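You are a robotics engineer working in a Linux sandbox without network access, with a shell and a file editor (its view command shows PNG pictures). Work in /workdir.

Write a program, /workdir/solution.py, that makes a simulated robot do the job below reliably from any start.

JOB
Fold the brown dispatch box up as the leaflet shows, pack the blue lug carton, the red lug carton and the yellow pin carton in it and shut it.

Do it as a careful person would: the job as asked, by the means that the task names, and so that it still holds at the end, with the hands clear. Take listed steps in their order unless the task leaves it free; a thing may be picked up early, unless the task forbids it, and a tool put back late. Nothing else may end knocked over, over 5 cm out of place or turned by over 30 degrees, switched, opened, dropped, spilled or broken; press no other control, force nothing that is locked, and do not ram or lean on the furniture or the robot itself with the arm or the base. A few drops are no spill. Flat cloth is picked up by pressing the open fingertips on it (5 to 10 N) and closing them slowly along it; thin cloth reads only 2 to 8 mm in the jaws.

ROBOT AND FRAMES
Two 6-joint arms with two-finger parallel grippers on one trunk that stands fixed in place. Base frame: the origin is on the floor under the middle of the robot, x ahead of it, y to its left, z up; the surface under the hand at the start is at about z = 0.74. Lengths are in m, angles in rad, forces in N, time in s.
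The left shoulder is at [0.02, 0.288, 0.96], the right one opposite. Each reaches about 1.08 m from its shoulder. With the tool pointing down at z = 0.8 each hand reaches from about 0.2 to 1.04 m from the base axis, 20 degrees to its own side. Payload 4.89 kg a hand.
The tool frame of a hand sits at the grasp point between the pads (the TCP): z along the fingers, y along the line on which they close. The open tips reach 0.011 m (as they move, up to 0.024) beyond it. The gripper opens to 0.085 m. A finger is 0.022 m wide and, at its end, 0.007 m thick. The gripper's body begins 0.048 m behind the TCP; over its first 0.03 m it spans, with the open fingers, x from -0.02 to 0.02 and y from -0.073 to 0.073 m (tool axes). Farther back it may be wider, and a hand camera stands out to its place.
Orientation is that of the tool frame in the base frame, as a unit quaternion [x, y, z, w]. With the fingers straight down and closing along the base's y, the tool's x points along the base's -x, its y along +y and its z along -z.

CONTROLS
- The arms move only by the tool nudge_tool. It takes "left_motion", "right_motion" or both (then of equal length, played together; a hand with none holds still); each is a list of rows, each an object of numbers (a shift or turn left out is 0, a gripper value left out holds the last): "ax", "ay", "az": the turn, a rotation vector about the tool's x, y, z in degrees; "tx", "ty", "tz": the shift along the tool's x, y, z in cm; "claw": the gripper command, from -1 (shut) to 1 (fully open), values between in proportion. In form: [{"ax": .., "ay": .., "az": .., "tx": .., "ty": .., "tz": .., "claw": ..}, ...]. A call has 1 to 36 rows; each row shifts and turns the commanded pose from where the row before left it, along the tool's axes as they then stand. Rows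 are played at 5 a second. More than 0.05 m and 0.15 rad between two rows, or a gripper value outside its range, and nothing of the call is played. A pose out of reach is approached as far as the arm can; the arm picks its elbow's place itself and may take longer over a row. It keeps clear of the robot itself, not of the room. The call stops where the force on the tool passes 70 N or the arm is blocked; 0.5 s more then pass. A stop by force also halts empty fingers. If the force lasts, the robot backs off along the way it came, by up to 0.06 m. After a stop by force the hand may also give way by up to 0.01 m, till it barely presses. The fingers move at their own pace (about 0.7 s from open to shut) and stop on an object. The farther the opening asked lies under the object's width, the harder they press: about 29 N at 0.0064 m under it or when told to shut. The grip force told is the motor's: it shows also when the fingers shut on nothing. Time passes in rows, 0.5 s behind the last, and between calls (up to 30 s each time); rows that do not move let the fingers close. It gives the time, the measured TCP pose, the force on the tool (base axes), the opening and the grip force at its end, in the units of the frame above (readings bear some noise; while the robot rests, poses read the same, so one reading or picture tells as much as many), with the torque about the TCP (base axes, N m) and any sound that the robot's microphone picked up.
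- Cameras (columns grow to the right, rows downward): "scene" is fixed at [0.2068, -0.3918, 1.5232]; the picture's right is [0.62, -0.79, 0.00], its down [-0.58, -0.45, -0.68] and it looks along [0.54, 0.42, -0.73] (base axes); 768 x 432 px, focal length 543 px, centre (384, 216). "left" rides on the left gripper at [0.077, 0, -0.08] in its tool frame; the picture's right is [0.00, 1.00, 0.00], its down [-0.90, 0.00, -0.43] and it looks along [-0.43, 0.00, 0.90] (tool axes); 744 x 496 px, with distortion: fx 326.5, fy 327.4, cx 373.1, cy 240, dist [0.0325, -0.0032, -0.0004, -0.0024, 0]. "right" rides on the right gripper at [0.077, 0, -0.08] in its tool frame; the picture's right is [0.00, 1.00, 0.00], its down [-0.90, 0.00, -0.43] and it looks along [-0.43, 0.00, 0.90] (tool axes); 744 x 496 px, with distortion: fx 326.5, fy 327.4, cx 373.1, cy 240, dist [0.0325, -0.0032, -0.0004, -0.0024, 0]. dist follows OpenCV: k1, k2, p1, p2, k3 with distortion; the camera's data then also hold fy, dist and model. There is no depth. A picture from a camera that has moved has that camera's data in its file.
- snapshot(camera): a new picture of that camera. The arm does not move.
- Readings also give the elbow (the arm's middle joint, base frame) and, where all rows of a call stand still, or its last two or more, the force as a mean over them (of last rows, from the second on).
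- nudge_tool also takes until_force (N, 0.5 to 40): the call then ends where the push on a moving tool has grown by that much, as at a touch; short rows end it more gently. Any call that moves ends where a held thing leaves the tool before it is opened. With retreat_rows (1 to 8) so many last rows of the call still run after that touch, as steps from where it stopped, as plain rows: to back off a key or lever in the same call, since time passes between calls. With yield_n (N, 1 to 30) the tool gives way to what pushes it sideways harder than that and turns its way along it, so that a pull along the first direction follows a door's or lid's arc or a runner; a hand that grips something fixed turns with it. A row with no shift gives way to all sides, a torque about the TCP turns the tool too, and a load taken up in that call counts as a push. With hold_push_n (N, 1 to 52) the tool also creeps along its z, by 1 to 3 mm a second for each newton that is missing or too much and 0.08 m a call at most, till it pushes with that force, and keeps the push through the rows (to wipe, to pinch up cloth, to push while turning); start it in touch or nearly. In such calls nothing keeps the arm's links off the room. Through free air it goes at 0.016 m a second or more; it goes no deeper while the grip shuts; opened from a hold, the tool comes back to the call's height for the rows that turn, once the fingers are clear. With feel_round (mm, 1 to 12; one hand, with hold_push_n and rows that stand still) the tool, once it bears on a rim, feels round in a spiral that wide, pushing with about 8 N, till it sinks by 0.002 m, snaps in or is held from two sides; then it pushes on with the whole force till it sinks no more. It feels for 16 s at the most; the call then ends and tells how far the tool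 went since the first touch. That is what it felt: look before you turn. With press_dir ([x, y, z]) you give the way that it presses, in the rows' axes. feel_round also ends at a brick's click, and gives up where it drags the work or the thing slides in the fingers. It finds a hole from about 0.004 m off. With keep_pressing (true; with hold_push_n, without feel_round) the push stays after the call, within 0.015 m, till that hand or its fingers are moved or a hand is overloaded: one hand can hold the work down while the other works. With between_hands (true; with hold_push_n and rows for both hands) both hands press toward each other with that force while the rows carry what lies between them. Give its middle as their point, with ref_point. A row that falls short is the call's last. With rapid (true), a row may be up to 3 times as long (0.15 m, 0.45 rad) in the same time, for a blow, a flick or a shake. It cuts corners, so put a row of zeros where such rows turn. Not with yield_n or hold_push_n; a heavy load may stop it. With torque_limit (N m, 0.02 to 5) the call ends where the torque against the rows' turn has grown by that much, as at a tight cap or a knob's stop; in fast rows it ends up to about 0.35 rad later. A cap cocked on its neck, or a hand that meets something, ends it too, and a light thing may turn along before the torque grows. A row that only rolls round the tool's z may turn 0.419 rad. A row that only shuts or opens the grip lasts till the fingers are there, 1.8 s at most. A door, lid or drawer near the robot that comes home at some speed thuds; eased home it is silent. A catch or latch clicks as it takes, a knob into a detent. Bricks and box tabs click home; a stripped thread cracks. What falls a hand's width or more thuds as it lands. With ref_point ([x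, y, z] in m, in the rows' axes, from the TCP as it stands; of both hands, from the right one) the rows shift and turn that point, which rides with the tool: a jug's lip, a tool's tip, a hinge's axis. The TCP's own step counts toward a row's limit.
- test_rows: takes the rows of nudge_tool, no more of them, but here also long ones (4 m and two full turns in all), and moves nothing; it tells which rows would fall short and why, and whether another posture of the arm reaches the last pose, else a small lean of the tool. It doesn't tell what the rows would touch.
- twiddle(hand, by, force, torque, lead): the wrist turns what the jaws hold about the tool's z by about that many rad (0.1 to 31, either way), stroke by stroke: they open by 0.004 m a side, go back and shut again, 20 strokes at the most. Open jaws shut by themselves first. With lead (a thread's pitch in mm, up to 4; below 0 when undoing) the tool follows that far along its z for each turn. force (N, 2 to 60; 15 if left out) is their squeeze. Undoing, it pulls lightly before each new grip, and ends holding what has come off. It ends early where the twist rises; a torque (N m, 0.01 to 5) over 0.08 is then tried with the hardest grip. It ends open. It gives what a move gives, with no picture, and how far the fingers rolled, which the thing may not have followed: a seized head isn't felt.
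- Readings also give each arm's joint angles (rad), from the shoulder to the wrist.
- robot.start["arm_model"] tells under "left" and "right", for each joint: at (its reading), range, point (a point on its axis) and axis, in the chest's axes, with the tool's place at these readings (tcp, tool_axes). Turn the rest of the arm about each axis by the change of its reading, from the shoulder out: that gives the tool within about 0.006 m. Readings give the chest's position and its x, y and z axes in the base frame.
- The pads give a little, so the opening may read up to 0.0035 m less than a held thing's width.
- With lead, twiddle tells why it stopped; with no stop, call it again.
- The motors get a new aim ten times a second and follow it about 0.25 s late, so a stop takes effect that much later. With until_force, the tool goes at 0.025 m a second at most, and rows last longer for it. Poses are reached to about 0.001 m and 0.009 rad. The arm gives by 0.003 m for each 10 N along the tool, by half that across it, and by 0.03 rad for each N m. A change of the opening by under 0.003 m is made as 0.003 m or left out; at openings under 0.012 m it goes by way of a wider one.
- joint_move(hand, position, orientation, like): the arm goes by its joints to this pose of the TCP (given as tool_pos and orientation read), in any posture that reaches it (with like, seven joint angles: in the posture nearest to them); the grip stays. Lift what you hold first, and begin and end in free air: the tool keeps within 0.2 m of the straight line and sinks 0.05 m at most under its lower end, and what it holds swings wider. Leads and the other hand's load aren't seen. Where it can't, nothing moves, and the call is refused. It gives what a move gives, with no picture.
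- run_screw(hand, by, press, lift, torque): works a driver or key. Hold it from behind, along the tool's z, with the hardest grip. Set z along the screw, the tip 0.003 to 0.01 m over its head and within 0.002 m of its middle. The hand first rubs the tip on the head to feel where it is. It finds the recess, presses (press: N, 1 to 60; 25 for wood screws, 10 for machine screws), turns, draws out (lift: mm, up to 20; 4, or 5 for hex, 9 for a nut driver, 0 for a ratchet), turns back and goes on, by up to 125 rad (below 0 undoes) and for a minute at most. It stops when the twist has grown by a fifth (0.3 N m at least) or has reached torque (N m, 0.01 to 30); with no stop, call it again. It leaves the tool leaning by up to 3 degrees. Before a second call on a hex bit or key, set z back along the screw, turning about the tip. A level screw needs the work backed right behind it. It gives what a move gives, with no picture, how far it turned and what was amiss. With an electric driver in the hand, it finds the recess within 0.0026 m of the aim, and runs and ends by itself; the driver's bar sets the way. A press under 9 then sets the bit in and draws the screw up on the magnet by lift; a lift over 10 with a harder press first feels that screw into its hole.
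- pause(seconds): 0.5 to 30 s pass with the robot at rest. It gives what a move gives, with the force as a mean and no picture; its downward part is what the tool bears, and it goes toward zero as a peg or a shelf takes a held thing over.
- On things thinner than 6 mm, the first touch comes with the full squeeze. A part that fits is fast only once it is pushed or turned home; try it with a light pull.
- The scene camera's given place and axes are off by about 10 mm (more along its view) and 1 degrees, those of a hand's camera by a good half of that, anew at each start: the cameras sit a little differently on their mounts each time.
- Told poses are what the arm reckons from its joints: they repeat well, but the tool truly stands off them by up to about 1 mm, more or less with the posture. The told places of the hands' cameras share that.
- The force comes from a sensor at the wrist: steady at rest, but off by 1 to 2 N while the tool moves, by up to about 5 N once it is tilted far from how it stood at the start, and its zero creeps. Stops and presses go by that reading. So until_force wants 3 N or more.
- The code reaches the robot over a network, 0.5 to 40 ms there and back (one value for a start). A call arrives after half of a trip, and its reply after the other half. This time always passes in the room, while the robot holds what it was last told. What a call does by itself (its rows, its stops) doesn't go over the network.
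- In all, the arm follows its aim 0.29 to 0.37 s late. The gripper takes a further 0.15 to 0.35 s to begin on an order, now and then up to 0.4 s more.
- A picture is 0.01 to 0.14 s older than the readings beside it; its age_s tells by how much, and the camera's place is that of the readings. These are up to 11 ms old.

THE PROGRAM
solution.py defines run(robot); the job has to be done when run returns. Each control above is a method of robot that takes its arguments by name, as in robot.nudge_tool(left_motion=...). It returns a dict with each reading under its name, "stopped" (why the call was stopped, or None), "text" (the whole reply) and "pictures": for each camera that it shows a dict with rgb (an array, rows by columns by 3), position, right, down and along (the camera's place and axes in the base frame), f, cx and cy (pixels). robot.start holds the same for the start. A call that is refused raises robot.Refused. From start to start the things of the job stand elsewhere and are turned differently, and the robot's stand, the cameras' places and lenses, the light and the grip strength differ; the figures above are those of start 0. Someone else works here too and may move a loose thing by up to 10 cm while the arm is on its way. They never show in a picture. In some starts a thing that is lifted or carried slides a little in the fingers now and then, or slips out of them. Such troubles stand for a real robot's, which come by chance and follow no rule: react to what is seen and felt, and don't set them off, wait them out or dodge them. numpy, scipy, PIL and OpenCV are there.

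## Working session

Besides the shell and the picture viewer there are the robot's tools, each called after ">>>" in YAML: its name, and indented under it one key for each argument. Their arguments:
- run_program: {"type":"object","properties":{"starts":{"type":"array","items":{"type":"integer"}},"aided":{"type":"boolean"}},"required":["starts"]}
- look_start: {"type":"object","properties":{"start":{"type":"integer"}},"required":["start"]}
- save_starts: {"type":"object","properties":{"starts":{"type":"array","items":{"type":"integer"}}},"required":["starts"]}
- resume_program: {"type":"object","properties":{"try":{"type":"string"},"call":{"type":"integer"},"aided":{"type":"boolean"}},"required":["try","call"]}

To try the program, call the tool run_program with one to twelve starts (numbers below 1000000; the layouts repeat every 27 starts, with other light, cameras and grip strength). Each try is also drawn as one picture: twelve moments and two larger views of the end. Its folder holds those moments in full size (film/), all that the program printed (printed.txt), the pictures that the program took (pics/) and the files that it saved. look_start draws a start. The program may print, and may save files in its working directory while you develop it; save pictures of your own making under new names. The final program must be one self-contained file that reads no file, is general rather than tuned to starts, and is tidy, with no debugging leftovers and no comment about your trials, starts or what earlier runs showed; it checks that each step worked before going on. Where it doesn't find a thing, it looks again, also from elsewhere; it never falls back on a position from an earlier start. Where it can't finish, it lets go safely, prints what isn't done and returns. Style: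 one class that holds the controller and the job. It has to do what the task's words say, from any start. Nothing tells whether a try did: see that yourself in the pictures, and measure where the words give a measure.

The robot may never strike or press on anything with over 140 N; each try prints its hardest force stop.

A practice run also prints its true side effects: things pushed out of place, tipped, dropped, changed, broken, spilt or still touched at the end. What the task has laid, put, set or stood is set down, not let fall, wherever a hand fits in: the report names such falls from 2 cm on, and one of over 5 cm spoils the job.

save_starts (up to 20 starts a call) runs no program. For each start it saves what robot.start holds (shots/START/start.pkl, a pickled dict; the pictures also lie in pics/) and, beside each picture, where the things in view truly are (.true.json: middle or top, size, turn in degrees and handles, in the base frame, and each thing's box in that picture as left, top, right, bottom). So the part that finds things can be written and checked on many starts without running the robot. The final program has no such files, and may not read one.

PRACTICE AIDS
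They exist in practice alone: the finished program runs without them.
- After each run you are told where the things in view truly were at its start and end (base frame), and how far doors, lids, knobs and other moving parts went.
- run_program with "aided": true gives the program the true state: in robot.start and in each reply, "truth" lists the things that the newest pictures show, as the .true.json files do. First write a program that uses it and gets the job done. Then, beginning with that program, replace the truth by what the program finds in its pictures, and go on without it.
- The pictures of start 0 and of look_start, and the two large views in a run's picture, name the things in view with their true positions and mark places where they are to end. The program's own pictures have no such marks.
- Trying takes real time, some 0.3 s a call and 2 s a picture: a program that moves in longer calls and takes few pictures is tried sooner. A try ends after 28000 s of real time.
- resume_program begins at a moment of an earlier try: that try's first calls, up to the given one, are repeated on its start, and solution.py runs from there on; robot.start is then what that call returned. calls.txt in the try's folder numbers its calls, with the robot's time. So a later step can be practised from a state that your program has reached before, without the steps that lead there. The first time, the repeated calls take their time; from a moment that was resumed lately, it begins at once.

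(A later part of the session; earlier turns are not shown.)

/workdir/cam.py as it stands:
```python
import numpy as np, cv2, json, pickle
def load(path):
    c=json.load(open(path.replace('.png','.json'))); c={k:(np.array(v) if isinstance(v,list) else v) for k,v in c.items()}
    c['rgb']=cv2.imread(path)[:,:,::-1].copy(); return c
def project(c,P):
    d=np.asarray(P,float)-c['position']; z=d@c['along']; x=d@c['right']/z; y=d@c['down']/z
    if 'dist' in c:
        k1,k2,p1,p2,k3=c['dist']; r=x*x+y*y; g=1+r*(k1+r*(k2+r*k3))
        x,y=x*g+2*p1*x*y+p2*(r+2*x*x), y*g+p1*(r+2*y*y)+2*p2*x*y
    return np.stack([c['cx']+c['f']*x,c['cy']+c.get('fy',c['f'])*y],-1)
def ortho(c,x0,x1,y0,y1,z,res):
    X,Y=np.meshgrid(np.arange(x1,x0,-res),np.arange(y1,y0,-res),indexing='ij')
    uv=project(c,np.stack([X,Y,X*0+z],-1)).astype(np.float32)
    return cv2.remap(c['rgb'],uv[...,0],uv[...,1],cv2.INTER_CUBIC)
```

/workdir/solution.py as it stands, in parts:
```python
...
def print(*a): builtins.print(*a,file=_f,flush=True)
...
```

```bash
cd /workdir; for r in 020 021; do sed -n '/^def run/,$p' runs/${r}_start3/solution.py; done; sed 's/box\[.*//;s/ .[BF]E=[0-9]*//g' runs/020_start3/log.txt | tail -32 | cut -c1-190;  sed 's/box\[.*//;s/ .[BF]E=[0-9]*//g' runs/021_start3/log.txt | cut -c1-190; python3 - <<'F'
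import pickle,numpy as np
for k in (0,3,20):
    s=pickle.load(open(f'shots/{k}/start.pkl','rb'))
    for h in ('left','right'):
        m=s['arm_model'][h]
        if k==0: print(m)
        print(k,s['chest position'],s[h+'_joint angles'])
p=s['pictures']['left']; print({k:(v if k!='rgb' else v.shape) for k,v in p.items()})
F
```

```text
def run(robot):
    c=D(robot); c.snap('left'); c.locate()
    c.hold('right',0,-50,30,8)
    c.ear2('left',-1); c.ear2('left',1); c.park('left'); c.park('right'); c.snap('right')
    c.hold('left',0,50,30,8)
    c.ear2('right',-1); c.ear2('right',1); c.park('right'); c.park('left'); c.snap('right'); c.snap('left'); c.show(); c.locate()
    c.holdR('left',15,28,c.tool('left',out=5,back=-20,x=[cos(rad(25)),sin(rad(25)),0]))
    c.roll('right',v=-22)
    c.crimp('right',v=-22)
def run(robot):
    c=D(robot); c.snap('right'); c.locate(); h='right'; v=-22
    o=lambda t:c.st(h,(t,c.last[h+'_opening'],c.last[h+'_grip_force']))
    c.by('left',[0,0,0.002]); c.move(left=[],hold=10,hold_push_n=25,keep_pressing=True); c.st('left','press')
    c.grip(h,26); o('open')
    c.path(h,[c.N(h,-75.5,7,24,0,v)],step=0.004); o('low')
    c.path(h,[c.N(h,-75.5,7,16,0,v)],step=0.004,claw=-1,hold=4); o('squeeze')
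    for z in (8.5,10,11.5,13):
        c.path(h,[c.N(h,-75.5,z,13,0,v)],step=0.004); o(z)
    c.snap(h)
    for z in (9,6,4):
        c.path(h,[c.N(h,-75.5,z,10,0,v)],step=0.004); o(z)
    c.grip(h,30); o('open'); c.up(h); c.grip(h,0)
    c.path(h,[(-70,v,60),(-70,v,52)],c.tool(h)); 
    for z in (48,45,42,39): c.path(h,[(-70,v,z)],c.tool(h)); o(z)
    c.up(h); c.park('left'); c.park('right'); o('end'); c.snap(h)
ear rest r 214.7 p [-71.5 -56.2  91. ] e [-0.5 -0.3  0.2] F [0.6, -0.1, 0.0] oF 16.1 LS=90-37 RS=90 
pinch 0.0032 r 221.6 p [ 109.1 -102.3   21.9] e [-0.6 -1.9  0.3] F [-0.8, -2.9, 0.4] oF 15.8 LS=90-5 RS=91 
ear peak r 242.9 p [ 36.1 -79.7  21.8] e [-0.2 -1.4  0.6] F [-1.6, 2.0, 2.1] oF 14.8 LS=90 RS=91 
ear rest r 248.4 p [ 70.9 -57.8  90.6] e [-0.2 -1.9 -0.2] F [-0.6, -0.4, 0.1] oF 14.9 LS=90 RS=91 
 t 254.8 LS=90 RS=91 
hold l 259.6 p [15.7 28.9  6.1] e [ 0.7  1.  11. ] F [-7.4, 2.4, 26.6] oF 0.8 LS=90 RS=91 
up r 268.2 p [-84.2 -24.   80.3] e [-0.4 -1.9  0.5] F [-2.7, -1.4, 0.4] oF 26.4 FW=86 IW=6 LS=90 RS=91 WT=7 
(-72, 81) r 269.4 p [-72.9 -23.4  80.5] e [-0.9 -1.3 -0.5] F [-2.9, 0.1, 0.0] oF 26.3 FW=91 IW=8 LS=90 RS=91 WT=10 
(-62, 79) r 270.7 p [-63.1 -23.3  79.1] e [-1.1 -1.3  0.1] F [-5.2, -0.2, 0.6] oF 26.1 FW=91 IW=12 LS=90 RS=91 WT=18 
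(-52, 74) r 271.9 p [-53.2 -23.6  74.4] e [-1.2 -1.5  0.4] F [-4.4, -0.6, 1.8] oF 25.6 FW=91 IW=13 LS=90 RS=90 WT=31 
(-44, 66) r 273.1 p [-44.8 -23.5  66.9] e [-0.8 -1.5  0.9] F [-3.6, 1.5, 2.9] oF 25.9 FW=91 IW=12 LS=90 RS=90 WT=47 
(-39, 56) r 274.4 p [-39.6 -23.6  57.5] e [-0.7 -1.6  1.5] F [-2.5, -0.1, 3.7] oF 25.9 FW=91 IW=12 LS=90 RS=90 WT=64 
(-36, 46) r 275.6 p [-36.1 -23.7  48.6] e [-0.2 -1.7  2.6] F [-2.7, 0.1, 4.2] oF 25.8 FW=91 IW=11 LS=90 RS=90 WT=79 
(-37, 38) r 276.6 p [-36.4 -23.8  41.3] e [ 0.5 -1.8  3.3] F [0.2, 0.2, 6.2] oF 25.4 FW=91 IW=11 LS=90 RS=90 WT=92 
(-40, 30) r 277.7 p [-38.2 -23.6  34.2] e [ 1.7 -1.6  4.2] F [1.6, 0.2, 7.8] oF 25.4 FW=91 IW=18 LS=91 RS=91 WT=98 
dwelt r 286.2 p [-38.7 -23.8  34. ] e [ 1.2 -1.8  4. ] F [0.9, 0.2, 6.9] oF 25.5 FW=91 IW=20 LS=91 RS=91 WT=99 
rest r 290.1 p [-130.1  -23.4   84. ] e [-0.2 -1.4  0. ] F [0.4, -0.1, -0.2] oF 25.5 FW=52 IW=8 LS=91 RS=91 WT=58 
in r 295.2 p [-42.  -23.8  55.9] e [-1.6 -1.8  0.3] F [-2.1, 0.9, -0.5] oF 25.2 FW=81 IW=8 LS=91 RS=91 WT=58 
(72, 55, 0.0727, 1.0) r 296.6 p [-48.5 -24.   53.3] e [-0.6 -1.9  0.5] F [-0.9, 1.7, 0.5] oF 25.3 FW=83 IW=8 LS=91 RS=91 WT=58 
(60, 53, 0.0608, 1.2) r 297.9 p [-54.  -24.   48.7] e [-0.8 -1.9 -0.3] F [0.4, 1.8, 0.3] oF 25.4 FW=82 IW=8 LS=91 RS=91 WT=58 
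(52, 45, 0.052, 0.8) r 299.3 p [-54.4 -23.7  43.3] e [ 0.  -1.6  0.1] F [-0.5, 2.2, 0.7] oF 25.3 FW=84 IW=8 LS=91 RS=91 WT=64 
(47, 32, 0.0464, 0.5) r 301.2 p [-53.6 -24.   36.6] e [ 0.2 -2.   1.1] F [0.7, 2.0, 2.1] oF 25.1 FW=87 IW=10 LS=91 RS=91 WT=78 
(43, 20, 0.0445, 0.5) r 303.6 p [-53.9 -24.1  28.5] e [ 0.2 -2.   0.8] F [0.5, 0.0, 2.5] oF 25.1 FW=90 IW=12 LS=91 RS=91 WT=92 
  >> ['stopped in row 5 (right hand): the held thing left the tool; the commanded pose is now the measured one']
(36, 10, 0.0353, 3.9) r 305.8 p [-56.4 -23.7  24.3] e [0. 0. 0.] F [1.3, -0.9, 3.4] oF 4.5 FW=88 IW=26 LS=91 RS=91 WT=98 
  >> ['stopped in row 4 (right hand): the held thing left the tool; the commanded pose is now the measured one']
(28, 4, 0.0275, 2.9) r 307.7 p [-59.9 -22.2  17.2] e [0. 0. 0.] F [1.5, -0.3, 2.5] oF 1.4 FW=88 IW=48 LS=91 RS=91 WT=98 
  >> ['stopped in row 3 (right hand): the held thing left the tool; the commanded pose is now the measured one']
(20, 0, 0.022, 4.1) r 310.2 p [-64.9 -21.8  15.3] e [0. 0. 0.] F [-0.6, -0.5, 0.0] oF 0.7 FW=89 IW=60 LS=91 RS=91 WT=97 
(14, 0, 0.0196, 21.9) r 311.5 p [-67.2 -22.3  15.4] e [ 0.5 -0.2  1.1] F [2.3, -0.8, 2.6] oF 0.7 FW=88 IW=72 LS=91 RS=91 WT=90 
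(8, 0, 0.018, 34.2) r 312.8 p [-69.3 -22.3  15.5] e [ 1.3 -0.2  1.3] F [2.5, 0.2, 2.5] oF 0.6 FW=88 IW=80 LS=91 RS=91 WT=84 
('shut', 0.018) r 314.0 p [-69.5 -22.3  15.6] e [ 1.1 -0.2  1.4] F [1.9, -0.4, 2.4] oF 0.7 FW=88 IW=82 LS=91 RS=91 WT=83 
press l 317.5 p [18.6 29.1  6. ] e [-1.2 -0.2 -2.9] F [5.2, 4.2, 24.0] oF 2.1 FW=88 IW=85 LS=91 RS=91 WT=81 
('open', 0.0265, 1.0) r 319.2 p [-68.3 -21.1  15.1] e [-0.8  0.  -0.7] F [1.3, -0.5, 2.3] oF 24.3 FW=88 IW=77 LS=91 RS=91 WT=82 
('low', 0.0265, 0.9) r 320.4 p [-65.5 -22.2   6.4] e [-1.7 -0.4 -0.6] F [1.8, -0.4, 2.3] oF 24.1 FW=88 IW=75 LS=91 RS=91 WT=85 
('squeeze', 0.0092, 36.7) r 322.2 p [-71.5 -22.    7.2] e [-3.6 -0.1 -0.1] F [-5.8, -1.8, 5.0] oF 23.5 FW=90 IW=110 LS=91 RS=91 WT=70 
(8.5, 0.0092, 36.6) r 323.1 p [-71.5 -22.    7.2] e [-2.2 -0.1 -1.6] F [-2.3, 0.2, 0.9] oF 23.8 FW=90 IW=110 LS=91 RS=91 WT=70 
(10, 0.0092, 36.7) r 323.9 p [-71.5 -22.1   7.2] e [-2.2 -0.2 -3.1] F [-2.2, 1.0, -4.4] oF 24.6 FW=90 IW=110 LS=91 RS=91 WT=70 
(11.5, 0.0092, 36.9) r 324.7 p [-71.5 -22.3   7.7] e [-2.1 -0.4 -4.1] F [-2.3, 0.5, -6.4] oF 25.1 FW=90 IW=110 LS=91 RS=91 WT=70 
(13, 0.0092, 36.7) r 325.6 p [-71.5 -22.4   9. ] e [-2.1 -0.5 -4.3] F [-1.2, -2.9, -8.1] oF 25.8 BW=1 FW=90 IW=110 LS=91 RS=91 WT=70 
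(9, 0.0092, 37.3) r 326.6 p [-71.5 -22.5   7.2] e [-0.7 -0.6 -2.1] F [-1.8, -0.6, -4.9] oF 24.0 FW=90 IW=110 LS=91 RS=91 WT=70 
(6, 0.0092, 36.6) r 327.5 p [-71.6 -22.4   7.2] e [-0.8 -0.5  0.9] F [-2.2, -1.8, 2.2] oF 24.0 FW=90 IW=110 LS=91 RS=91 WT=70 
(4, 0.0092, 36.5) r 328.3 p [-71.6 -22.4   7.2] e [-0.8 -0.5  2.9] F [-3.9, -2.6, 7.0] oF 23.6 FW=90 IW=110 LS=91 RS=91 WT=70 
('open', 0.0301, 0.1) r 329.9 p [-71.9 -22.3   3. ] e [-1.1 -0.4 -1.3] F [0.0, -0.3, 1.5] oF 24.4 FW=90 IW=103 LS=91 RS=91 WT=76 
  >> ['heard: click, click']
(48, 0.0, 29.1) r 335.1 p [-71.2 -22.2  48.6] e [-0.8 -0.2  0.6] F [-0.7, -0.7, 4.6] oF 24.1 FW=90 IW=98 LS=91 RS=91 WT=81 
(45, 0.0, 26.9) r 335.9 p [-70.3 -22.2  48.5] e [ 0.1 -0.2  3.5] F [-1.3, -2.4, 11.2] oF 23.8 FW=90 IW=98 LS=91 RS=91 WT=81 
(42, 0.0, 26.8) r 336.7 p [-70.1 -22.2  48. ] e [ 0.3 -0.2  6. ] F [-3.5, -2.9, 17.3] oF 23.4 FW=91 IW=94 LS=91 RS=91 WT=84 
(39, 0.0, 27.3) r 337.6 p [-69.8 -22.1  47.8] e [ 0.5 -0.1  8.8] F [-2.7, -2.1, 22.0] oF 23.3 FW=91 IW=92 LS=91 RS=91 WT=88 
('end', 0.0, 28.7) r 345.7 p [   0.5 -170.5  106.8] e [ 0.9 -0.5 -3.2] F [-0.1, 0.2, 0.3] oF -0.7 FW=89 IW=91 LS=91 RS=91 WT=88 
{'at': [0.29531, 0.14259, 0.0, 1.58197, 1.72404, 1.57027, 0.29618], 'range': [[-2.96706, 2.96706], [-1.65806, 1.95477], [0.0, 0.0], [0.03491, 2.86234], [-1.15192, 4.76475], [-2.96706, 2.96706], [-3.05433, 3.05433]], 'point': [[0.06, 0.42, 0.0], [0.0198, 0.288, 0.0], [0.0198, 0.288, 0.0], [0.1157, 0.3957, 0.4207], [0.4864, 0.283, 0.3606], [0.4494, 0.1615, 0.3606], [0.545, 0.1324, 0.2606]], 'axis': [[0.0, 0.0, -1.0], [0.291, 0.9567, 0.0], [0.0, 0.0, 0.0], [0.291, 0.9567, 0.0], [-0.291, -0.9567, 0.0], [0.9567, -0.291, -0.0006], [0.0007, 0.0002, 1.0]], 'slides': [False, False, False, False, False, False, False], 'tcp': [0.5449,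 0.1323, 0.1185], 'tool_axes': [[-1.0, -0.0009, 0.0007], [-0.0009, 1.0, -0.0002], [-0.0007, -0.0002, -1.0]]}
0 [0.0001, 0.0001, 0.96] [0.295, 0.143, 0.0, 1.581, 1.724, 1.571, 0.297]
{'at': [-0.2323, 0.20961, 0.0, 1.76208, 1.97065, 1.56975, -0.23248], 'range': [[-2.96706, 2.96706], [-1.65806, 1.95477], [0.0, 0.0], [0.03491, 2.86234], [-1.15192, 4.76475], [-2.96706, 2.96706], [-3.05433, 3.05433]], 'point': [[0.06, -0.42, 0.0], [0.0918, -0.2857, 0.0], [0.0918, -0.2857, 0.0], [0.1477, -0.4335, 0.4157], [0.4989, -0.5166, 0.2627], [0.5281, -0.393, 0.2627], [0.6254, -0.4159, 0.1626]], 'axis': [[0.0, 0.0, 1.0], [0.2302, 0.9732, 0.0], [0.0, 0.0, 0.0], [0.2302, 0.9732, 0.0], [-0.2302, -0.9732, 0.0], [-0.9732, 0.2302, 0.001], [-0.0008, 0.0013, -1.0]], 'slides': [False, False, False, False, False, False, False], 'tcp': [0.6253, -0.4157, 0.0205], 'tool_axes': [[-1.0, -0.0003, 0.0008], [-0.0003, 1.0, 0.0013], [-0.0008, 0.0013, -1.0]]}
0 [0.0001, 0.0001, 0.96] [-0.232, 0.209, 0.0, 1.763, 1.97, 1.569, -0.232]
3 [0.0, 0.0001, 0.9602] [0.182, 0.162, 0.0, 1.56, 1.721, 1.569, 0.182]
3 [0.0, 0.0001, 0.9602] [-0.112, 0.209, 0.0, 1.595, 1.803, 1.571, -0.11]
20 [0.0001, 0.0001, 0.9599] [0.358, 0.264, 0.0, 1.679, 1.943, 1.571, 0.36]
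20 [0.0001, 0.0001, 0.9599] [-0.497, -0.096, 0.0, 2.068, 1.972, 1.569, -0.496]
{'position': array([0.4756, 0.093 , 1.0658]), 'right': array([-0.0025,  1.    ,  0.0021]), 'down': array([0.9035, 0.0013, 0.4286]), 'along': array([ 0.4286,  0.003 , -0.9035]), 'f': 326.5, 'cx': 373.1, 'cy': 240.0, 'fy': 327.4, 'dist': array([ 0.0325, -0.0032, -0.0004, -0.0024,  0.    ]), 'model': 'radial', 'age_s': 0.042, 'rgb': (496, 744, 3)}
```

```bash
cd /workdir; cat runs/*/log.txt runs/*/printed.txt 2>/dev/null | grep -E ">>|reach|allow|stops so far" | sed 's/[0-9.-]\+/N/g' | sort | uniq -c | sort -rn | cut -c1-420 | head -20; python3 - <<'F'
import pickle,numpy as np,cv2
from cam import *
s=pickle.load(open('shots/0/start.pkl','rb')); print(s['text'][:900])
import json
for k in range(0,27,2):
    s=pickle.load(open(f'shots/{k}/start.pkl','rb'))
    T={}
    for cam in ('scene','left','right'):
        for t in json.load(open(f'shots/{k}/pics/000_{cam}.true.json'))['things']: T[t['name']]=t
    out=[]
    for cam,ns in (('left',['brown dispatch box','yellow pin carton']),('right',['brown dispatch box','blue lug carton','red lug carton'])):
        c=s['pictures'][cam]; im=c['rgb'].astype(float)
        def col(P):
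            x,y=project(c,P).round().astype(int)
            return im[y-2:y+3,x-2:x+3].mean((0,1)).round().astype(int).tolist() if 3<x<740 and 3<y<490 else None
        b=np.array(T['brown dispatch box']['centre'])
        out.append((cam[0],col(b+[-0.02,0,0]),np.median(im[150:300,250:500].reshape(-1,3),0).astype(int).tolist()))
    print(k,out)
F
```

```text
     29   >> ['touch']
     19   >> ['stops so far: N, the hardest at N N']
      8 left joints allow a turn about the tool's z of: [N, N]
      7 left hand out of reach, approached as far as the arm can: row N (row N: joint N at its end (N is at the shoulder); short by N m and N rad)
      4   >> ['stopped in row N (right hand): the held thing left the tool; the commanded pose is now the measured one']
      4   >> ['stopped in row N (right hand): the force on the tool passed its limit at N N (the readings are from after the']
      3   >> ["stopped in row N (right hand): the force on the tool changed by as much as was asked; the commanded pose now lies on the row's line, as far along as the tool got"]
      2 right joints allow a turn about the tool's z of: [N, N]
      2   >> ["stopped in row N (left hand): the force on the tool changed by as much as was asked; the commanded pose now lies on the row's line, as far along as the tool got"]
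      1 stopped in row N (right hand): the force on the tool changed by as much as was asked; the commanded pose now lies on the row's line, as far along as the tool got dict_keys(['stopped', 'text', 't', 'left_tool_pos', 'left_orientation', 'left_force', 'left_moment', 'left_opening', 'left_grip_force', 'left_joint angles', 'left_elbow', 'right_tool_pos', 'right_orientation', 'right_force', 'right_moment', 'right_op
      1   >> ['stops so far: N, the hardest at N N', 'stopped in row N (right hand): the force on the tool passed its limit at N N (the readings are from after the']
      1   >> ['right hand out of reach, approached as far as the arm can: row N (row N: joint N at its end (N is at the shoul']
      1   >> ['right hand out of reach, approached as far as the arm can: row N (row N: joint N at its end (N is at the sho']
      1   >> ['left hand out of reach, approached as far as the arm can: row N (row N: joint N at its end (N is at the shou']
      1   >> ['heard: click, click']
t: 0.0
left_tool_pos: [0.5449, 0.1322, 1.0788]
left_orientation: [0.0, 1.0, 0.0, 0.0]
left_force: [0.0, 0.0, 0.0]
left_moment: [0.0, 0.0, 0.0]
left_opening: 0.0853
left_grip_force: 0.0
left_joint angles: [0.295, 0.143, 0.0, 1.581, 1.724, 1.571, 0.297]
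left_elbow: [0.116, 0.396, 1.3809]
right_tool_pos: [0.6252, -0.4158, 0.9804]
right_orientation: [0.0, 1.0, 0.001, 0.0]
right_force: [0.0, 0.0, 0.0]
right_moment: [0.0, 0.0, 0.0]
right_opening: 0.0853
right_grip_force: 0.1
right_joint angles: [-0.232, 0.209, 0.0, 1.763, 1.97, 1.569, -0.232]
right_elbow: [0.1482, -0.4339, 1.376]
chest position: [0.0001, 0.0001, 0.96]
chest axes: [[1.0, -0.0002, 0.0], [0.0002, 1.0, 0.0], [0.0, 0.0, 1.0]]
0 [('l', [179, 153, 121], [135, 141, 128]), ('r', None, [143, 149, 160])]
2 [('l', [144, 130, 99], [93, 103, 104]), ('r', [157, 132, 98], [110, 116, 117])]
4 [('l', [144, 122, 92], [101, 107, 111]), ('r', [144, 126, 96], [119, 130, 132])]
6 [('l', [145, 120, 89], [105, 109, 105]), ('r', [106, 90, 66], [96, 103, 106])]
8 [('l', [113, 92, 64], [76, 80, 78]), ('r', [142, 115, 80], [113, 117, 109])]
10 [('l', [147, 125, 93], [103, 110, 111]), ('r', [142, 122, 94], [111, 120, 128])]
12 [('l', [153, 126, 92], [108, 110, 101]), ('r', [141, 117, 86], [119, 121, 124])]
14 [('l', [127, 100, 72], [86, 87, 85]), ('r', [126, 99, 73], [100, 100, 100])]
16 [('l', [134, 106, 75], [100, 98, 83]), ('r', [131, 101, 70], [116, 111, 106])]
18 [('l', [163, 124, 86], [104, 98, 92]), ('r', [148, 119, 87], [112, 111, 108])]
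20 [('l', [169, 142, 109], [111, 117, 123]), ('r', [127, 110, 84], [104, 113, 120])]
22 [('l', [178, 141, 106], [110, 107, 99]), ('r', None, [111, 116, 126])]
24 [('l', [123, 106, 82], [116, 110, 92]), ('r', [112, 98, 76], [108, 117, 125])]
26 [('l', [142, 119, 83], [111, 114, 97]), ('r', [153, 128, 93], [129, 134, 134])]
```

```bash
cd /workdir; ls; cat lib.py; cat mk.sh; cat lg lg2 pv
```

```text
cam.py
dev.py
e1.py
e10.py
e2.py
e3.py
e4.py
e5.py
e6.py
e7.py
e8.py
e9.py
lg
lg2
lib.py
mk.sh
mont.py
pics
pv
runs
shots
solution.py
start0
v
import numpy as np, cv2, json, pickle
from scipy.spatial.transform import Rotation as Rot
np.set_printoptions(precision=4,suppress=True,linewidth=200)
_f=open('log.txt','w')
import builtins
def print(*a): builtins.print(*a,file=_f,flush=True)
def unit(v):
    v=np.array(v,float); return v/np.linalg.norm(v)
def frame(z, y):
    z=unit(z); y=np.array(y,float); y=unit(y-z*(y@z))
    return np.column_stack([np.cross(y,z),y,z])
def rot(axis,deg): return Rot.from_rotvec(unit(axis)*np.radians(deg)).as_matrix()
H=('left','right')
SHORT={'':'box','right front ear':'RFE','left front ear':'LFE','right back ear':'RBE','left back ear':'LBE','right side':'RS','left side':'LS','front wall':'FW','wall top':'WT','inner wall':'IW','back wall':'BW','lid':'LID','lid flap':'FLAP','right lid wing':'RW','left lid wing':'LW','inside':'in'}
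class C:
    def __init__(s, robot):
        s.r=robot; s.last=robot.start
        s.cmd={h:s.pose(h) for h in H}; s.T={}; s.upd()
    def upd(s):
        s.now={}
        for t in s.last.get('truth') or []:
            n=t['name']; n=SHORT.get(n[19:],n) if n.startswith('brown disp') else n
            s.T[n]=t; s.now[n]=t
    def pose(s,h):
        return np.array(s.last[h+'_tool_pos']), Rot.from_quat(s.last[h+'_orientation']).as_matrix()
    def snap(s,cam):
        r=s.r.snapshot(camera=cam); s.last={**s.last,**r}; s.upd(); return r['pictures'][cam]
    def ang(s):
        b=s.now.get('box')
        return ' '.join(f"{n}={t['now']:.0f}" for n,t in sorted(s.now.items()) if 'now' in t and abs(t['now'])>0.6)+(' box%s %s %s'%(b['centre'],b['yaw'],b['tilt']) if b else '')
    def show(s,tag=''): print(tag,'t',s.last['t'],s.ang())
    def state(s,h,tag=''):
        p,R=s.pose(h); o=H[h=='left']
        print(tag,h[0],s.last['t'],'p',np.round((p+R[:,2]*TIP)*1000,1),'e',np.round((p-s.cmd[h][0])*1000,1),'F',s.last[h+'_force'],'oF',s.last[o+'_force'],s.ang())
    def move(s,left=None,right=None,step=0.03,turn=0.12,claw={},hold=0,**kw):
        """left/right: list of (p,R) waypoints of equal length"""
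        W={h:w for h,w in zip(H,(left,right)) if w is not None}
        n=max(len(w) for w in W.values())
        rows={h:[] for h in W}; cur={h:s.cmd[h] for h in W}
        for k in range(n):
            tg={h:(W[h][min(k,len(W[h])-1)] if W[h] else cur[h]) for h in W}
            rv={h:Rot.from_matrix(cur[h][1].T@tg[h][1]).as_rotvec() for h in W}
            m=int(max(1,*[max(np.ceil(np.linalg.norm(np.array(tg[h][0])-cur[h][0])/step-1e-6),np.ceil(np.linalg.norm(rv[h])/turn-1e-6)) for h in W]))
            for h in W:
                Rc=cur[h][1]
                for i in range(m):
                    d=Rc.T@(np.array(tg[h][0])-cur[h][0])/m*100; a=np.degrees(rv[h]/m)
                    rows[h].append(dict(tx=d[0],ty=d[1],tz=d[2],ax=a[0],ay=a[1],az=a[2]))
                    Rc=Rc@Rot.from_rotvec(rv[h]/m).as_matrix()
                cur[h]=(np.array(tg[h][0],float),tg[h][1])
        for h in W:
            rows[h]+=[dict(tx=0.0) for _ in range(hold)]
            if not rows[h]: rows[h]=[dict(tx=0.0)]
            if h in claw: rows[h][0]['claw']=claw[h]
        N=len(next(iter(rows.values())))
        for i in range(0,N,36):
            s.last=s.r.nudge_tool(**{h+'_motion':rows[h][i:i+36] for h in W},**kw); s.upd()
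            extra=[l for l in s.last['text'].split('\n') if not l.startswith(('t:','left_','right_','chest','stops so far','left joints allow','right joints allow'))]
            if extra: print('  >>',[e[:110] if 'changed by as much' not in e else 'touch' for e in extra])
            if s.last['stopped'] or 'out of reach' in s.last['text']:
                for h in W: s.cmd[h]=s.pose(h)
                return False
        s.cmd.update(cur); return True
    def go(s,h,p,R=None,claw=None,**kw):
        return s.move(**{h:[(p,s.cmd[h][1] if R is None else R)]},claw={} if claw is None else {h:claw},**kw)
    def sync(s,h): s.cmd[h]=s.pose(h)
    def by(s,h,d,**kw): return s.go(h,s.cmd[h][0]+np.array(d),**kw)
DOWN=frame([0,0,-1],[0,1,0])
TIP=0.0235
def tipw(p,R): return (np.array(p,float)-R[:,2]*TIP,R)
cat lib.py dev.py $1 > solution.py
d=$(ls -dt /workdir/runs/* | head -1); echo $d; cat $(find $d -name log.txt) | sed 's/box\[.*//' | grep -vE "${1:-^xxx}" | cut -c1-200
./lg "$1" | sed 's/ .[BF]E=[0-9]*//g;s/ [LR]S=[0-9]*//g;s/ \(FW\|IW\|WT\)=[0-9]*//g'
cd /workdir; python3 - "$@" <<'F'
import cv2,glob,sys,os
from mont import mont
d=max(glob.glob('runs/*'),key=os.path.getmtime)
f=sorted(glob.glob(d+'/pics/*.png'))
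sel=sys.argv[3:]
if sel and sel[0].startswith('-'): f=f[int(sel[0]):]
elif sel: f=[k for k in f if any(s in os.path.basename(k) for s in sel)]
ims=[]
for k in f:
    i=cv2.imread(k)
    if 'scene' not in k: i=cv2.rotate(i,cv2.ROTATE_180)
    cv2.putText(i,os.path.basename(k),(5,20),0,0.7,(0,255,255),2); ims.append(i)
cv2.imwrite('v/a.png',mont(ims,int(sys.argv[1]),float(sys.argv[2])))
F
```

```bash
cd /workdir; cat dev.py; cat e10.py; cat cam.py; cat mont.py
```

```text
from numpy import sin,cos,radians as rad
A=np.array
UP=A([0,0,1.])
class D(C):
    def locate(s):
        b=s.T['box']; ax=None
        if 'LS' in s.now and 'RS' in s.now: pass
        s.O=A([b['centre'][0],b['centre'][1],0.74]); s.B=rot(UP,b['yaw']+90)
    def W(s,p,R): # box mm -> world tcp pose
        R=s.B@R; return (s.O+s.B@A(p,float)/1000-R[:,2]*TIP,R)
    def loc(s,h):
        p,R=s.pose(h); return s.B.T@(p+R[:,2]*TIP-s.O)*1000, s.B.T@R
    def st(s,h,tag=''):
        o=H[h=='left']
        print(tag,h[0],s.last['t'],'p',np.round(s.loc(h)[0],1),'e',np.round((s.pose(h)[0]-s.cmd[h][0])*1000,1),'F',s.last[h+'_force'],'oF',s.last[o+'_force'][2],s.ang())
    def path(s,h,pts,R=None,claw=None,**kw):
        w=[s.W(*(p if R is None else (p,R))) for p in pts]
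        return s.move(**{h:w},claw={} if claw is None else {h:claw},**kw)
    def tool(s,h,out=0,back=0,x=None):
        """tool leaning outward / toward robot; camera on the outer side"""
        g=1 if h=='left' else -1
        x=A([0,g,0.]) if x is None else A(x,float)
        return rot([1,0,0],-g*out)@rot([0,1,0],-back)@frame(-UP,np.cross(-UP,x))
    def hold(s,h,u,v,out,depth=14):
        R=s.tool(h,out); z=3+11*sin(rad(out))
        s.path(h,[(u,v,90),(u,v,z+3)],R,claw=-1)
        s.path(h,[(u,v,z-depth)],R,step=0.005); s.st(h,'hold')
    def up(s,h,z=100):
        p,R=s.cmd[h]; p=p.copy(); p[2]=0.74+z/1000+TIP; s.go(h,p,R)
    def park(s,h,v=170,u=0):
        g=1 if h=='left' else -1
        s.up(h); s.path(h,[(u,g*v,110)],s.tool(h),claw=-1)
    def side(s,h,u=0,peak=146):
        g=1 if h=='left' else -1; o=H[h=='left']; R=s.tool(h)
        s.path(h,[(u,g*158,90),(u,g*158,10)],R,claw=-1)
        s.hold(o,u,-g*40,15,depth=17)
        def arc(th,pre,dz=-1): return (u,g*(96.5+11+(45-pre)*cos(rad(th))),(45-pre)*sin(rad(th))+dz)
        s.path(h,[arc(0,-5),arc(0,9)],R,step=0.004); s.st(h,'pre')
        s.path(h,[arc(a,9,0) for a in (15,30,45)],R); s.st(h,'45')
        s.path(h,[arc(45,-10),arc(20,-10,-5),arc(0,-5,1)],R); s.st(h,'free')
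        def P(th,r=36):
            t=rad(th)
            if th<=90: return (u,g*(96.5+45*cos(t)+1.5*sin(t)+10),min(0.5*th,25))
            return (u,g*(96.5+r*cos(t)+1.5*sin(t)+11),1.5+r*sin(t)-1.5*cos(t))
        s.path(h,[P(a) for a in list(range(10,peak,10))+[peak]],R,step=0.008,hold=2); s.st(h,'peak'); s.wait(12); s.st(h,'dwelt')
        s.path(h,[A(P(a))+[0,g*4,2] for a in (130,110,90,70)]+[(u,g*135,30),(u,g*135,90)],R,step=0.012); s.st(h,'rest')
    def grip(s,h,mm,hold=3):
        s.move(**{h:[]},claw={h:max(-1,mm/42.5-1)},hold=hold)
    def ear2(s,h,end,sig=91,peak=153,e0=-6):
        g=1 if h=='left' else -1
        er=A([0,g*cos(rad(sig)),sin(rad(sig))]); n=A([0,-g*sin(rad(sig)),cos(rad(sig))])
        def P(e,lift=0):
            d=cos(rad(e))*A([end,0,0])+sin(rad(e))*n
            return (A([end*71,g*96.5,1.5])+(20+lift)*er+39*d, frame(-er,np.cross(-er,-d)))
        s.path(h,[P(e0,60),P(e0)],claw=62/42.5-1); s.grip(h,0); s.st(h,'pinch %.4f'%s.last[h+'_opening'])
        s.path(h,[P(e) for e in list(range(e0+8,peak,8))+[peak]],turn=0.145,hold=1); s.wait(16); s.st(h,'ear peak')
        s.path(h,[P(e) for e in range(peak,88,-8)],turn=0.145); s.grip(h,25)
        s.path(h,[P(90,70)]); s.st(h,'ear rest')
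        s.path(h,[(P(90,70)[0],s.tool(h))])
    def shift(s,h,dx,dy=0,yaw=0,sig=90):
        g=1 if h=='left' else -1
        er=A([0,g*cos(rad(sig)),sin(rad(sig))]); R=frame(-er,[0,1,0])
        P=lambda r:(A([0,g*96.5,1.5])+r*er,R)
        s.path(h,[P(100),P(22)],claw=30/42.5-1); s.grip(h,0); s.st(h,'pinch %.4f'%s.last[h+'_opening'])
        s.O=s.O+A([dx,dy,0])/1000; s.B=s.B@rot(UP,yaw)
        s.path(h,[P(22)],step=0.01); s.grip(h,30); s.path(h,[P(100)]); s.st(h,'moved')
    def ext(s,w): return 11+np.sqrt(57**2-(w/2-6.5)**2)-44.2
    def F(s,u,z,w,tilt=0,v=0,h='right'):
        """pose with the far finger's inner tip edge at (u,z)"""
        R=s.tool(h,back=tilt); y=R[:,1]*np.sign(R[0,1])
        return (A([u,v,z])-y*w/2+R[:,2]*(23.5-s.ext(w)),R)
    def wait(s,t): s.last=s.r.pause(seconds=t); s.upd()
    def roll(s,h,v=-8):
        F=lambda u,z,t=0:((u,v,z),s.tool(h,back=t))
        s.path(h,[F(-200,80),F(-195,-22,45),F(-168,-22,45)],claw=-1)
        w=[F(-166,-5,45),F(-160,15,45)]+[F(-74-80*cos(rad(a))-7*sin(rad(a)),80*sin(rad(a))-5*cos(rad(a)),t) for a,t in ((30,40),(45,30),(60,20),(75,10),(88,0))]
        s.path(h,w,step=0.01); s.st(h,'up')
        for u,z in ((-72,81),(-62,79),(-52,74),(-44,66),(-39,56),(-36,46),(-37,38),(-40,30)):
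            s.path(h,[F(u,z)],step=0.005); s.st(h,(u,z))
        s.snap(h); s.wait(8); s.st(h,'dwelt')
        s.path(h,[F(-38,36),F(-40,56),F(-52,74),F(-72,84),F(-100,84),F(-130,84)],step=0.01); s.st(h,'rest'); s.snap(h)
    def N(s,h,u,z,w,tilt,v):
        R=s.tool(h,back=tilt); y=R[:,1]*np.sign(R[0,1])
        return (A([u,v,z])+y*w/2+R[:,2]*(23.5-s.ext(w)),R)
    def crimp(s,h,v=-8):
        N=lambda u,z,w,t:s.N(h,u,z,w,t,v)
        s.path(h,[N(-150,60,85,45),N(-125,24,85,45)],claw=1)
        s.path(h,[N(-96,22,85,45),N(-85,26,85,50),N(-75,28,85,55)],step=0.005); s.st(h,'in'); s.snap(h)
        for z,w,t in ((28,72,55),(28,60,53),(27,52,45),(25,47,32),(22,43,20),(18,36,10),(15,28,4),(14,20,0),(14,14,0),(14,8,0)):
            s.path(h,[N(-75,z,w,t)],claw=w/42.5-1,step=0.003,turn=0.05,hold=1); s.st(h,(w,t,s.last[h+'_opening'],s.last[h+'_grip_force']))
            if w in (52,36,20): s.snap(h)
        s.grip(h,0); s.st(h,('shut',s.last[h+'_opening'])); s.snap(h)
    def holdR(s,h,u,v,R,depth=12):
        z=3+11*abs(R[2,0])+4.5*abs(R[2,1])
        s.path(h,[(u,v,110),(u,v,z+3)],R,claw=-1)
        s.path(h,[(u,v,z-depth)],R,step=0.005); s.st(h,'hold')
    def flat(s,h,c,d,L,peak,dwell,pre=9,R=None,low=-1):
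        """fold a panel lying on the table: hinge point c (u,v), outward direction d, length L"""
        c=A([*c,0.]); d=A([*d,0.]); R=s.tool(h,x=d) if R is None else R
        Q=lambda a,z:c+a*d+z*UP
        arc=lambda th,pre,dz=low:Q(11+(L-pre)*cos(rad(th)),(L-pre)*sin(rad(th))+dz)
        s.path(h,[Q(L+17,90),Q(L+17,10)],R,claw=-1)
        yield
        s.path(h,[arc(0,-5),arc(0,pre)],R,step=0.004); s.st(h,'pre')
        s.path(h,[arc(a,pre,low+1) for a in (15,30,45)],R); s.st(h,'45')
        s.path(h,[arc(45,-10),arc(20,-10,-5),arc(0,-5,0)],R); s.st(h,'free')
        def P(th,r=L-9):
            t=rad(th)
            if th<=90: return Q(L*cos(t)+1.5*sin(t)+10,np.clip(L*sin(t)-11+low,low/2,L-18))
            return Q(r*cos(t)+1.5*sin(t)+11,1.5+r*sin(t)-1.5*cos(t))
        s.path(h,[P(a) for a in list(range(10,peak,10))+[peak]],R,step=0.008,hold=2); s.st(h,'peak'); s.wait(dwell); s.st(h,'dwelt')
        s.path(h,[P(a)+4*d+2*UP for a in (130,110,90,70,50) if a<peak]+[Q(L+5,25),Q(L+5,30),Q(L+5,90)],R,step=0.012); s.st(h,'rest')
    def drag(s,h,dx,dy=0,yaw=0):
        R=s.tool(h); P=lambda z:((-70.6,0,z),R)
        s.path(h,[P(100),P(22)],claw=34/42.5-1); s.grip(h,0); s.st(h,'pinch %.4f'%s.last[h+'_opening'])
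        s.O=s.O+A([dx,dy,0])/1000; s.B=s.B@rot(UP,yaw)
        s.path(h,[P(22)],step=0.01); s.grip(h,34); s.path(h,[P(100)]); s.st(h,'moved')
    def presswall(s,h,v,depth=9):
        R=s.tool(h,back=40,out=10)
        s.path(h,[(-72,v,110),(-70,v,56)],R,claw=-1); s.path(h,[(-70,v,51-depth)],R,step=0.005); s.st(h,'hold')
    def about(s,pose,c,deg):
        """turn a box-frame pose about the line along v through (u,z); positive lifts the front"""
        Q=rot([0,1,0],deg); c=A([c[0],0,c[1]],float)
        return (c+Q@(A(pose[0],float)-c),Q@pose[1])
    def bar(s,h,g,lam,r=126,out=45,dv=0):
        R=s.tool(h,out=out); t=rad(lam)
        return ((74+r*cos(t)+9*sin(t),g*(112+dv),1.5+r*sin(t)-26*cos(t)),R)
    def lidframe(s):
        t=s.T['LID']; a=A(t['axis']); yaw=np.degrees(np.arctan2(a[0],-a[1])); yaw=s.T['box']['yaw']+90
        s.B=rot(UP,yaw); s.O=A([*t['pivot'][:2],0.74])-s.B[:,0]*0.119
    def corner(s,h,depth=9):
        g=1 if h=='left' else -1
        R=rot([1,0,0],-g*45)@frame(-UP,[0,1,0])
        s.path(h,[(-78,g*86,110),(-78,g*86,58)],R,claw=-1); s.path(h,[(-78,g*86,54-depth)],R,step=0.005); s.st(h,'hold')
    def close(s,h,lam=39,v=-25,phi0=58,phi1=101,b1=25,b2=12,ss=22):
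        R=s.tool(h,x=[-1,0,0]); E=lambda a:A([cos(rad(a)),0,sin(rad(a))]); V=A([0,v,0.]); X=A([11,0,0.])
        C_=lambda a:A([74,v,1.5])+183*E(a)+1.5*E(a-90)+X-16*UP
        s.path(h,[(200,v,220),C_(lam)+[15,0,90],C_(lam)+[15,0,0],C_(lam)+[-3,0,0]],R,claw=-1)
        for a in (50,60,75,90,100):
            s.path(h,[C_(a-6),C_(a)],R,step=0.015); s.st(h,a)
        Hh=A([75.5,v,46.5])
        L=lambda b,r:Hh+r*E(180-b)+1.5*E(90-b)
        for b,r in ((65,118),(55,115),(45,115),(35,120),(b1,128),(b1,138)):
            s.path(h,[L(b,r)+X],R,step=0.01); s.st(h,(b,r))
        Fl=lambda b,phi,d:Hh+136.5*E(180-b)+d*E(180-b+phi)+1.5*E(90-b+phi)-X
        s.path(h,[L(b1,138)-X],R,step=0.01); s.st(h,'ridge')
        for b,phi,d in ((b1,phi0,10),(b1,phi0,ss),(b1,70,ss),(b1,85,ss),(b1-2,phi1,ss),(19,phi1,ss),(15,phi1,ss),(b2,phi1,ss)):
            s.path(h,[Fl(b,phi,d)],R,step=0.006); s.st(h,(b,phi,d))
        s.snap(h)
        s.path(h,[Fl(b2,phi1,ss)+[-14,0,2],Fl(b2,phi1,ss)+[-14,0,45]],R,step=0.01); s.st(h,'let go')
def run(robot):
    c=D(robot); c.snap('right'); c.snap('left'); c.locate(); c.show()
    h='right'; g=-1
    c.side(h,peak=166)
    def an(tag): 
        c.snap(h); print(tag,c.last['t'],c.now['RS']['now'] if 'RS' in c.now else None)
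    an('rest')
    def P(sig,r):
        er=A([0,g*cos(rad(sig)),sin(rad(sig))]); return (A([0,g*96.5,1.5])+r*er,frame(-er,[0,1,0]))
    for sig,t in ((90,0.5),(90,4),(90,12),(80,0.5),(80,4),(80,12),(80,30)):
        c.path(h,[P(sig,70),P(sig,22)],claw=40/42.5-1); c.grip(h,0,hold=1); c.wait(t); an(('held',sig,t)); c.grip(h,40); an('rest')
import numpy as np, cv2, json, pickle
def load(path):
    c=json.load(open(path.replace('.png','.json'))); c={k:(np.array(v) if isinstance(v,list) else v) for k,v in c.items()}
    c['rgb']=cv2.imread(path)[:,:,::-1].copy(); return c
def project(c,P):
    d=np.asarray(P,float)-c['position']; z=d@c['along']; x=d@c['right']/z; y=d@c['down']/z
    if 'dist' in c:
        k1,k2,p1,p2,k3=c['dist']; r=x*x+y*y; g=1+r*(k1+r*(k2+r*k3))
        x,y=x*g+2*p1*x*y+p2*(r+2*x*x), y*g+p1*(r+2*y*y)+2*p2*x*y
    return np.stack([c['cx']+c['f']*x,c['cy']+c.get('fy',c['f'])*y],-1)
def ortho(c,x0,x1,y0,y1,z,res):
    X,Y=np.meshgrid(np.arange(x1,x0,-res),np.arange(y1,y0,-res),indexing='ij')
    uv=project(c,np.stack([X,Y,X*0+z],-1)).astype(np.float32)
    return cv2.remap(c['rgb'],uv[...,0],uv[...,1],cv2.INTER_CUBIC)
import sys, cv2, numpy as np
def mont(ims, cols, scale=1.0):
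    h=max(i.shape[0] for i in ims); w=max(i.shape[1] for i in ims)
    rows=(len(ims)+cols-1)//cols
    out=np.zeros((rows*h,cols*w,3),np.uint8)
    for k,i in enumerate(ims):
        r,c=divmod(k,cols); out[r*h:r*h+i.shape[0],c*w:c*w+i.shape[1]]=i
    if scale!=1: out=cv2.resize(out,None,fx=scale,fy=scale,interpolation=cv2.INTER_AREA if scale<1 else cv2.INTER_CUBIC)
    return out
if __name__=='__main__':
    out,cols,scale=sys.argv[1],int(sys.argv[2]),float(sys.argv[3])
    ims=[]
    for f in sys.argv[4:]:
        i=cv2.imread(f); cv2.putText(i,f[-28:],(5,18),0,0.6,(0,255,255),2); ims.append(i)
    cv2.imwrite(out,mont(ims,cols,scale))
```

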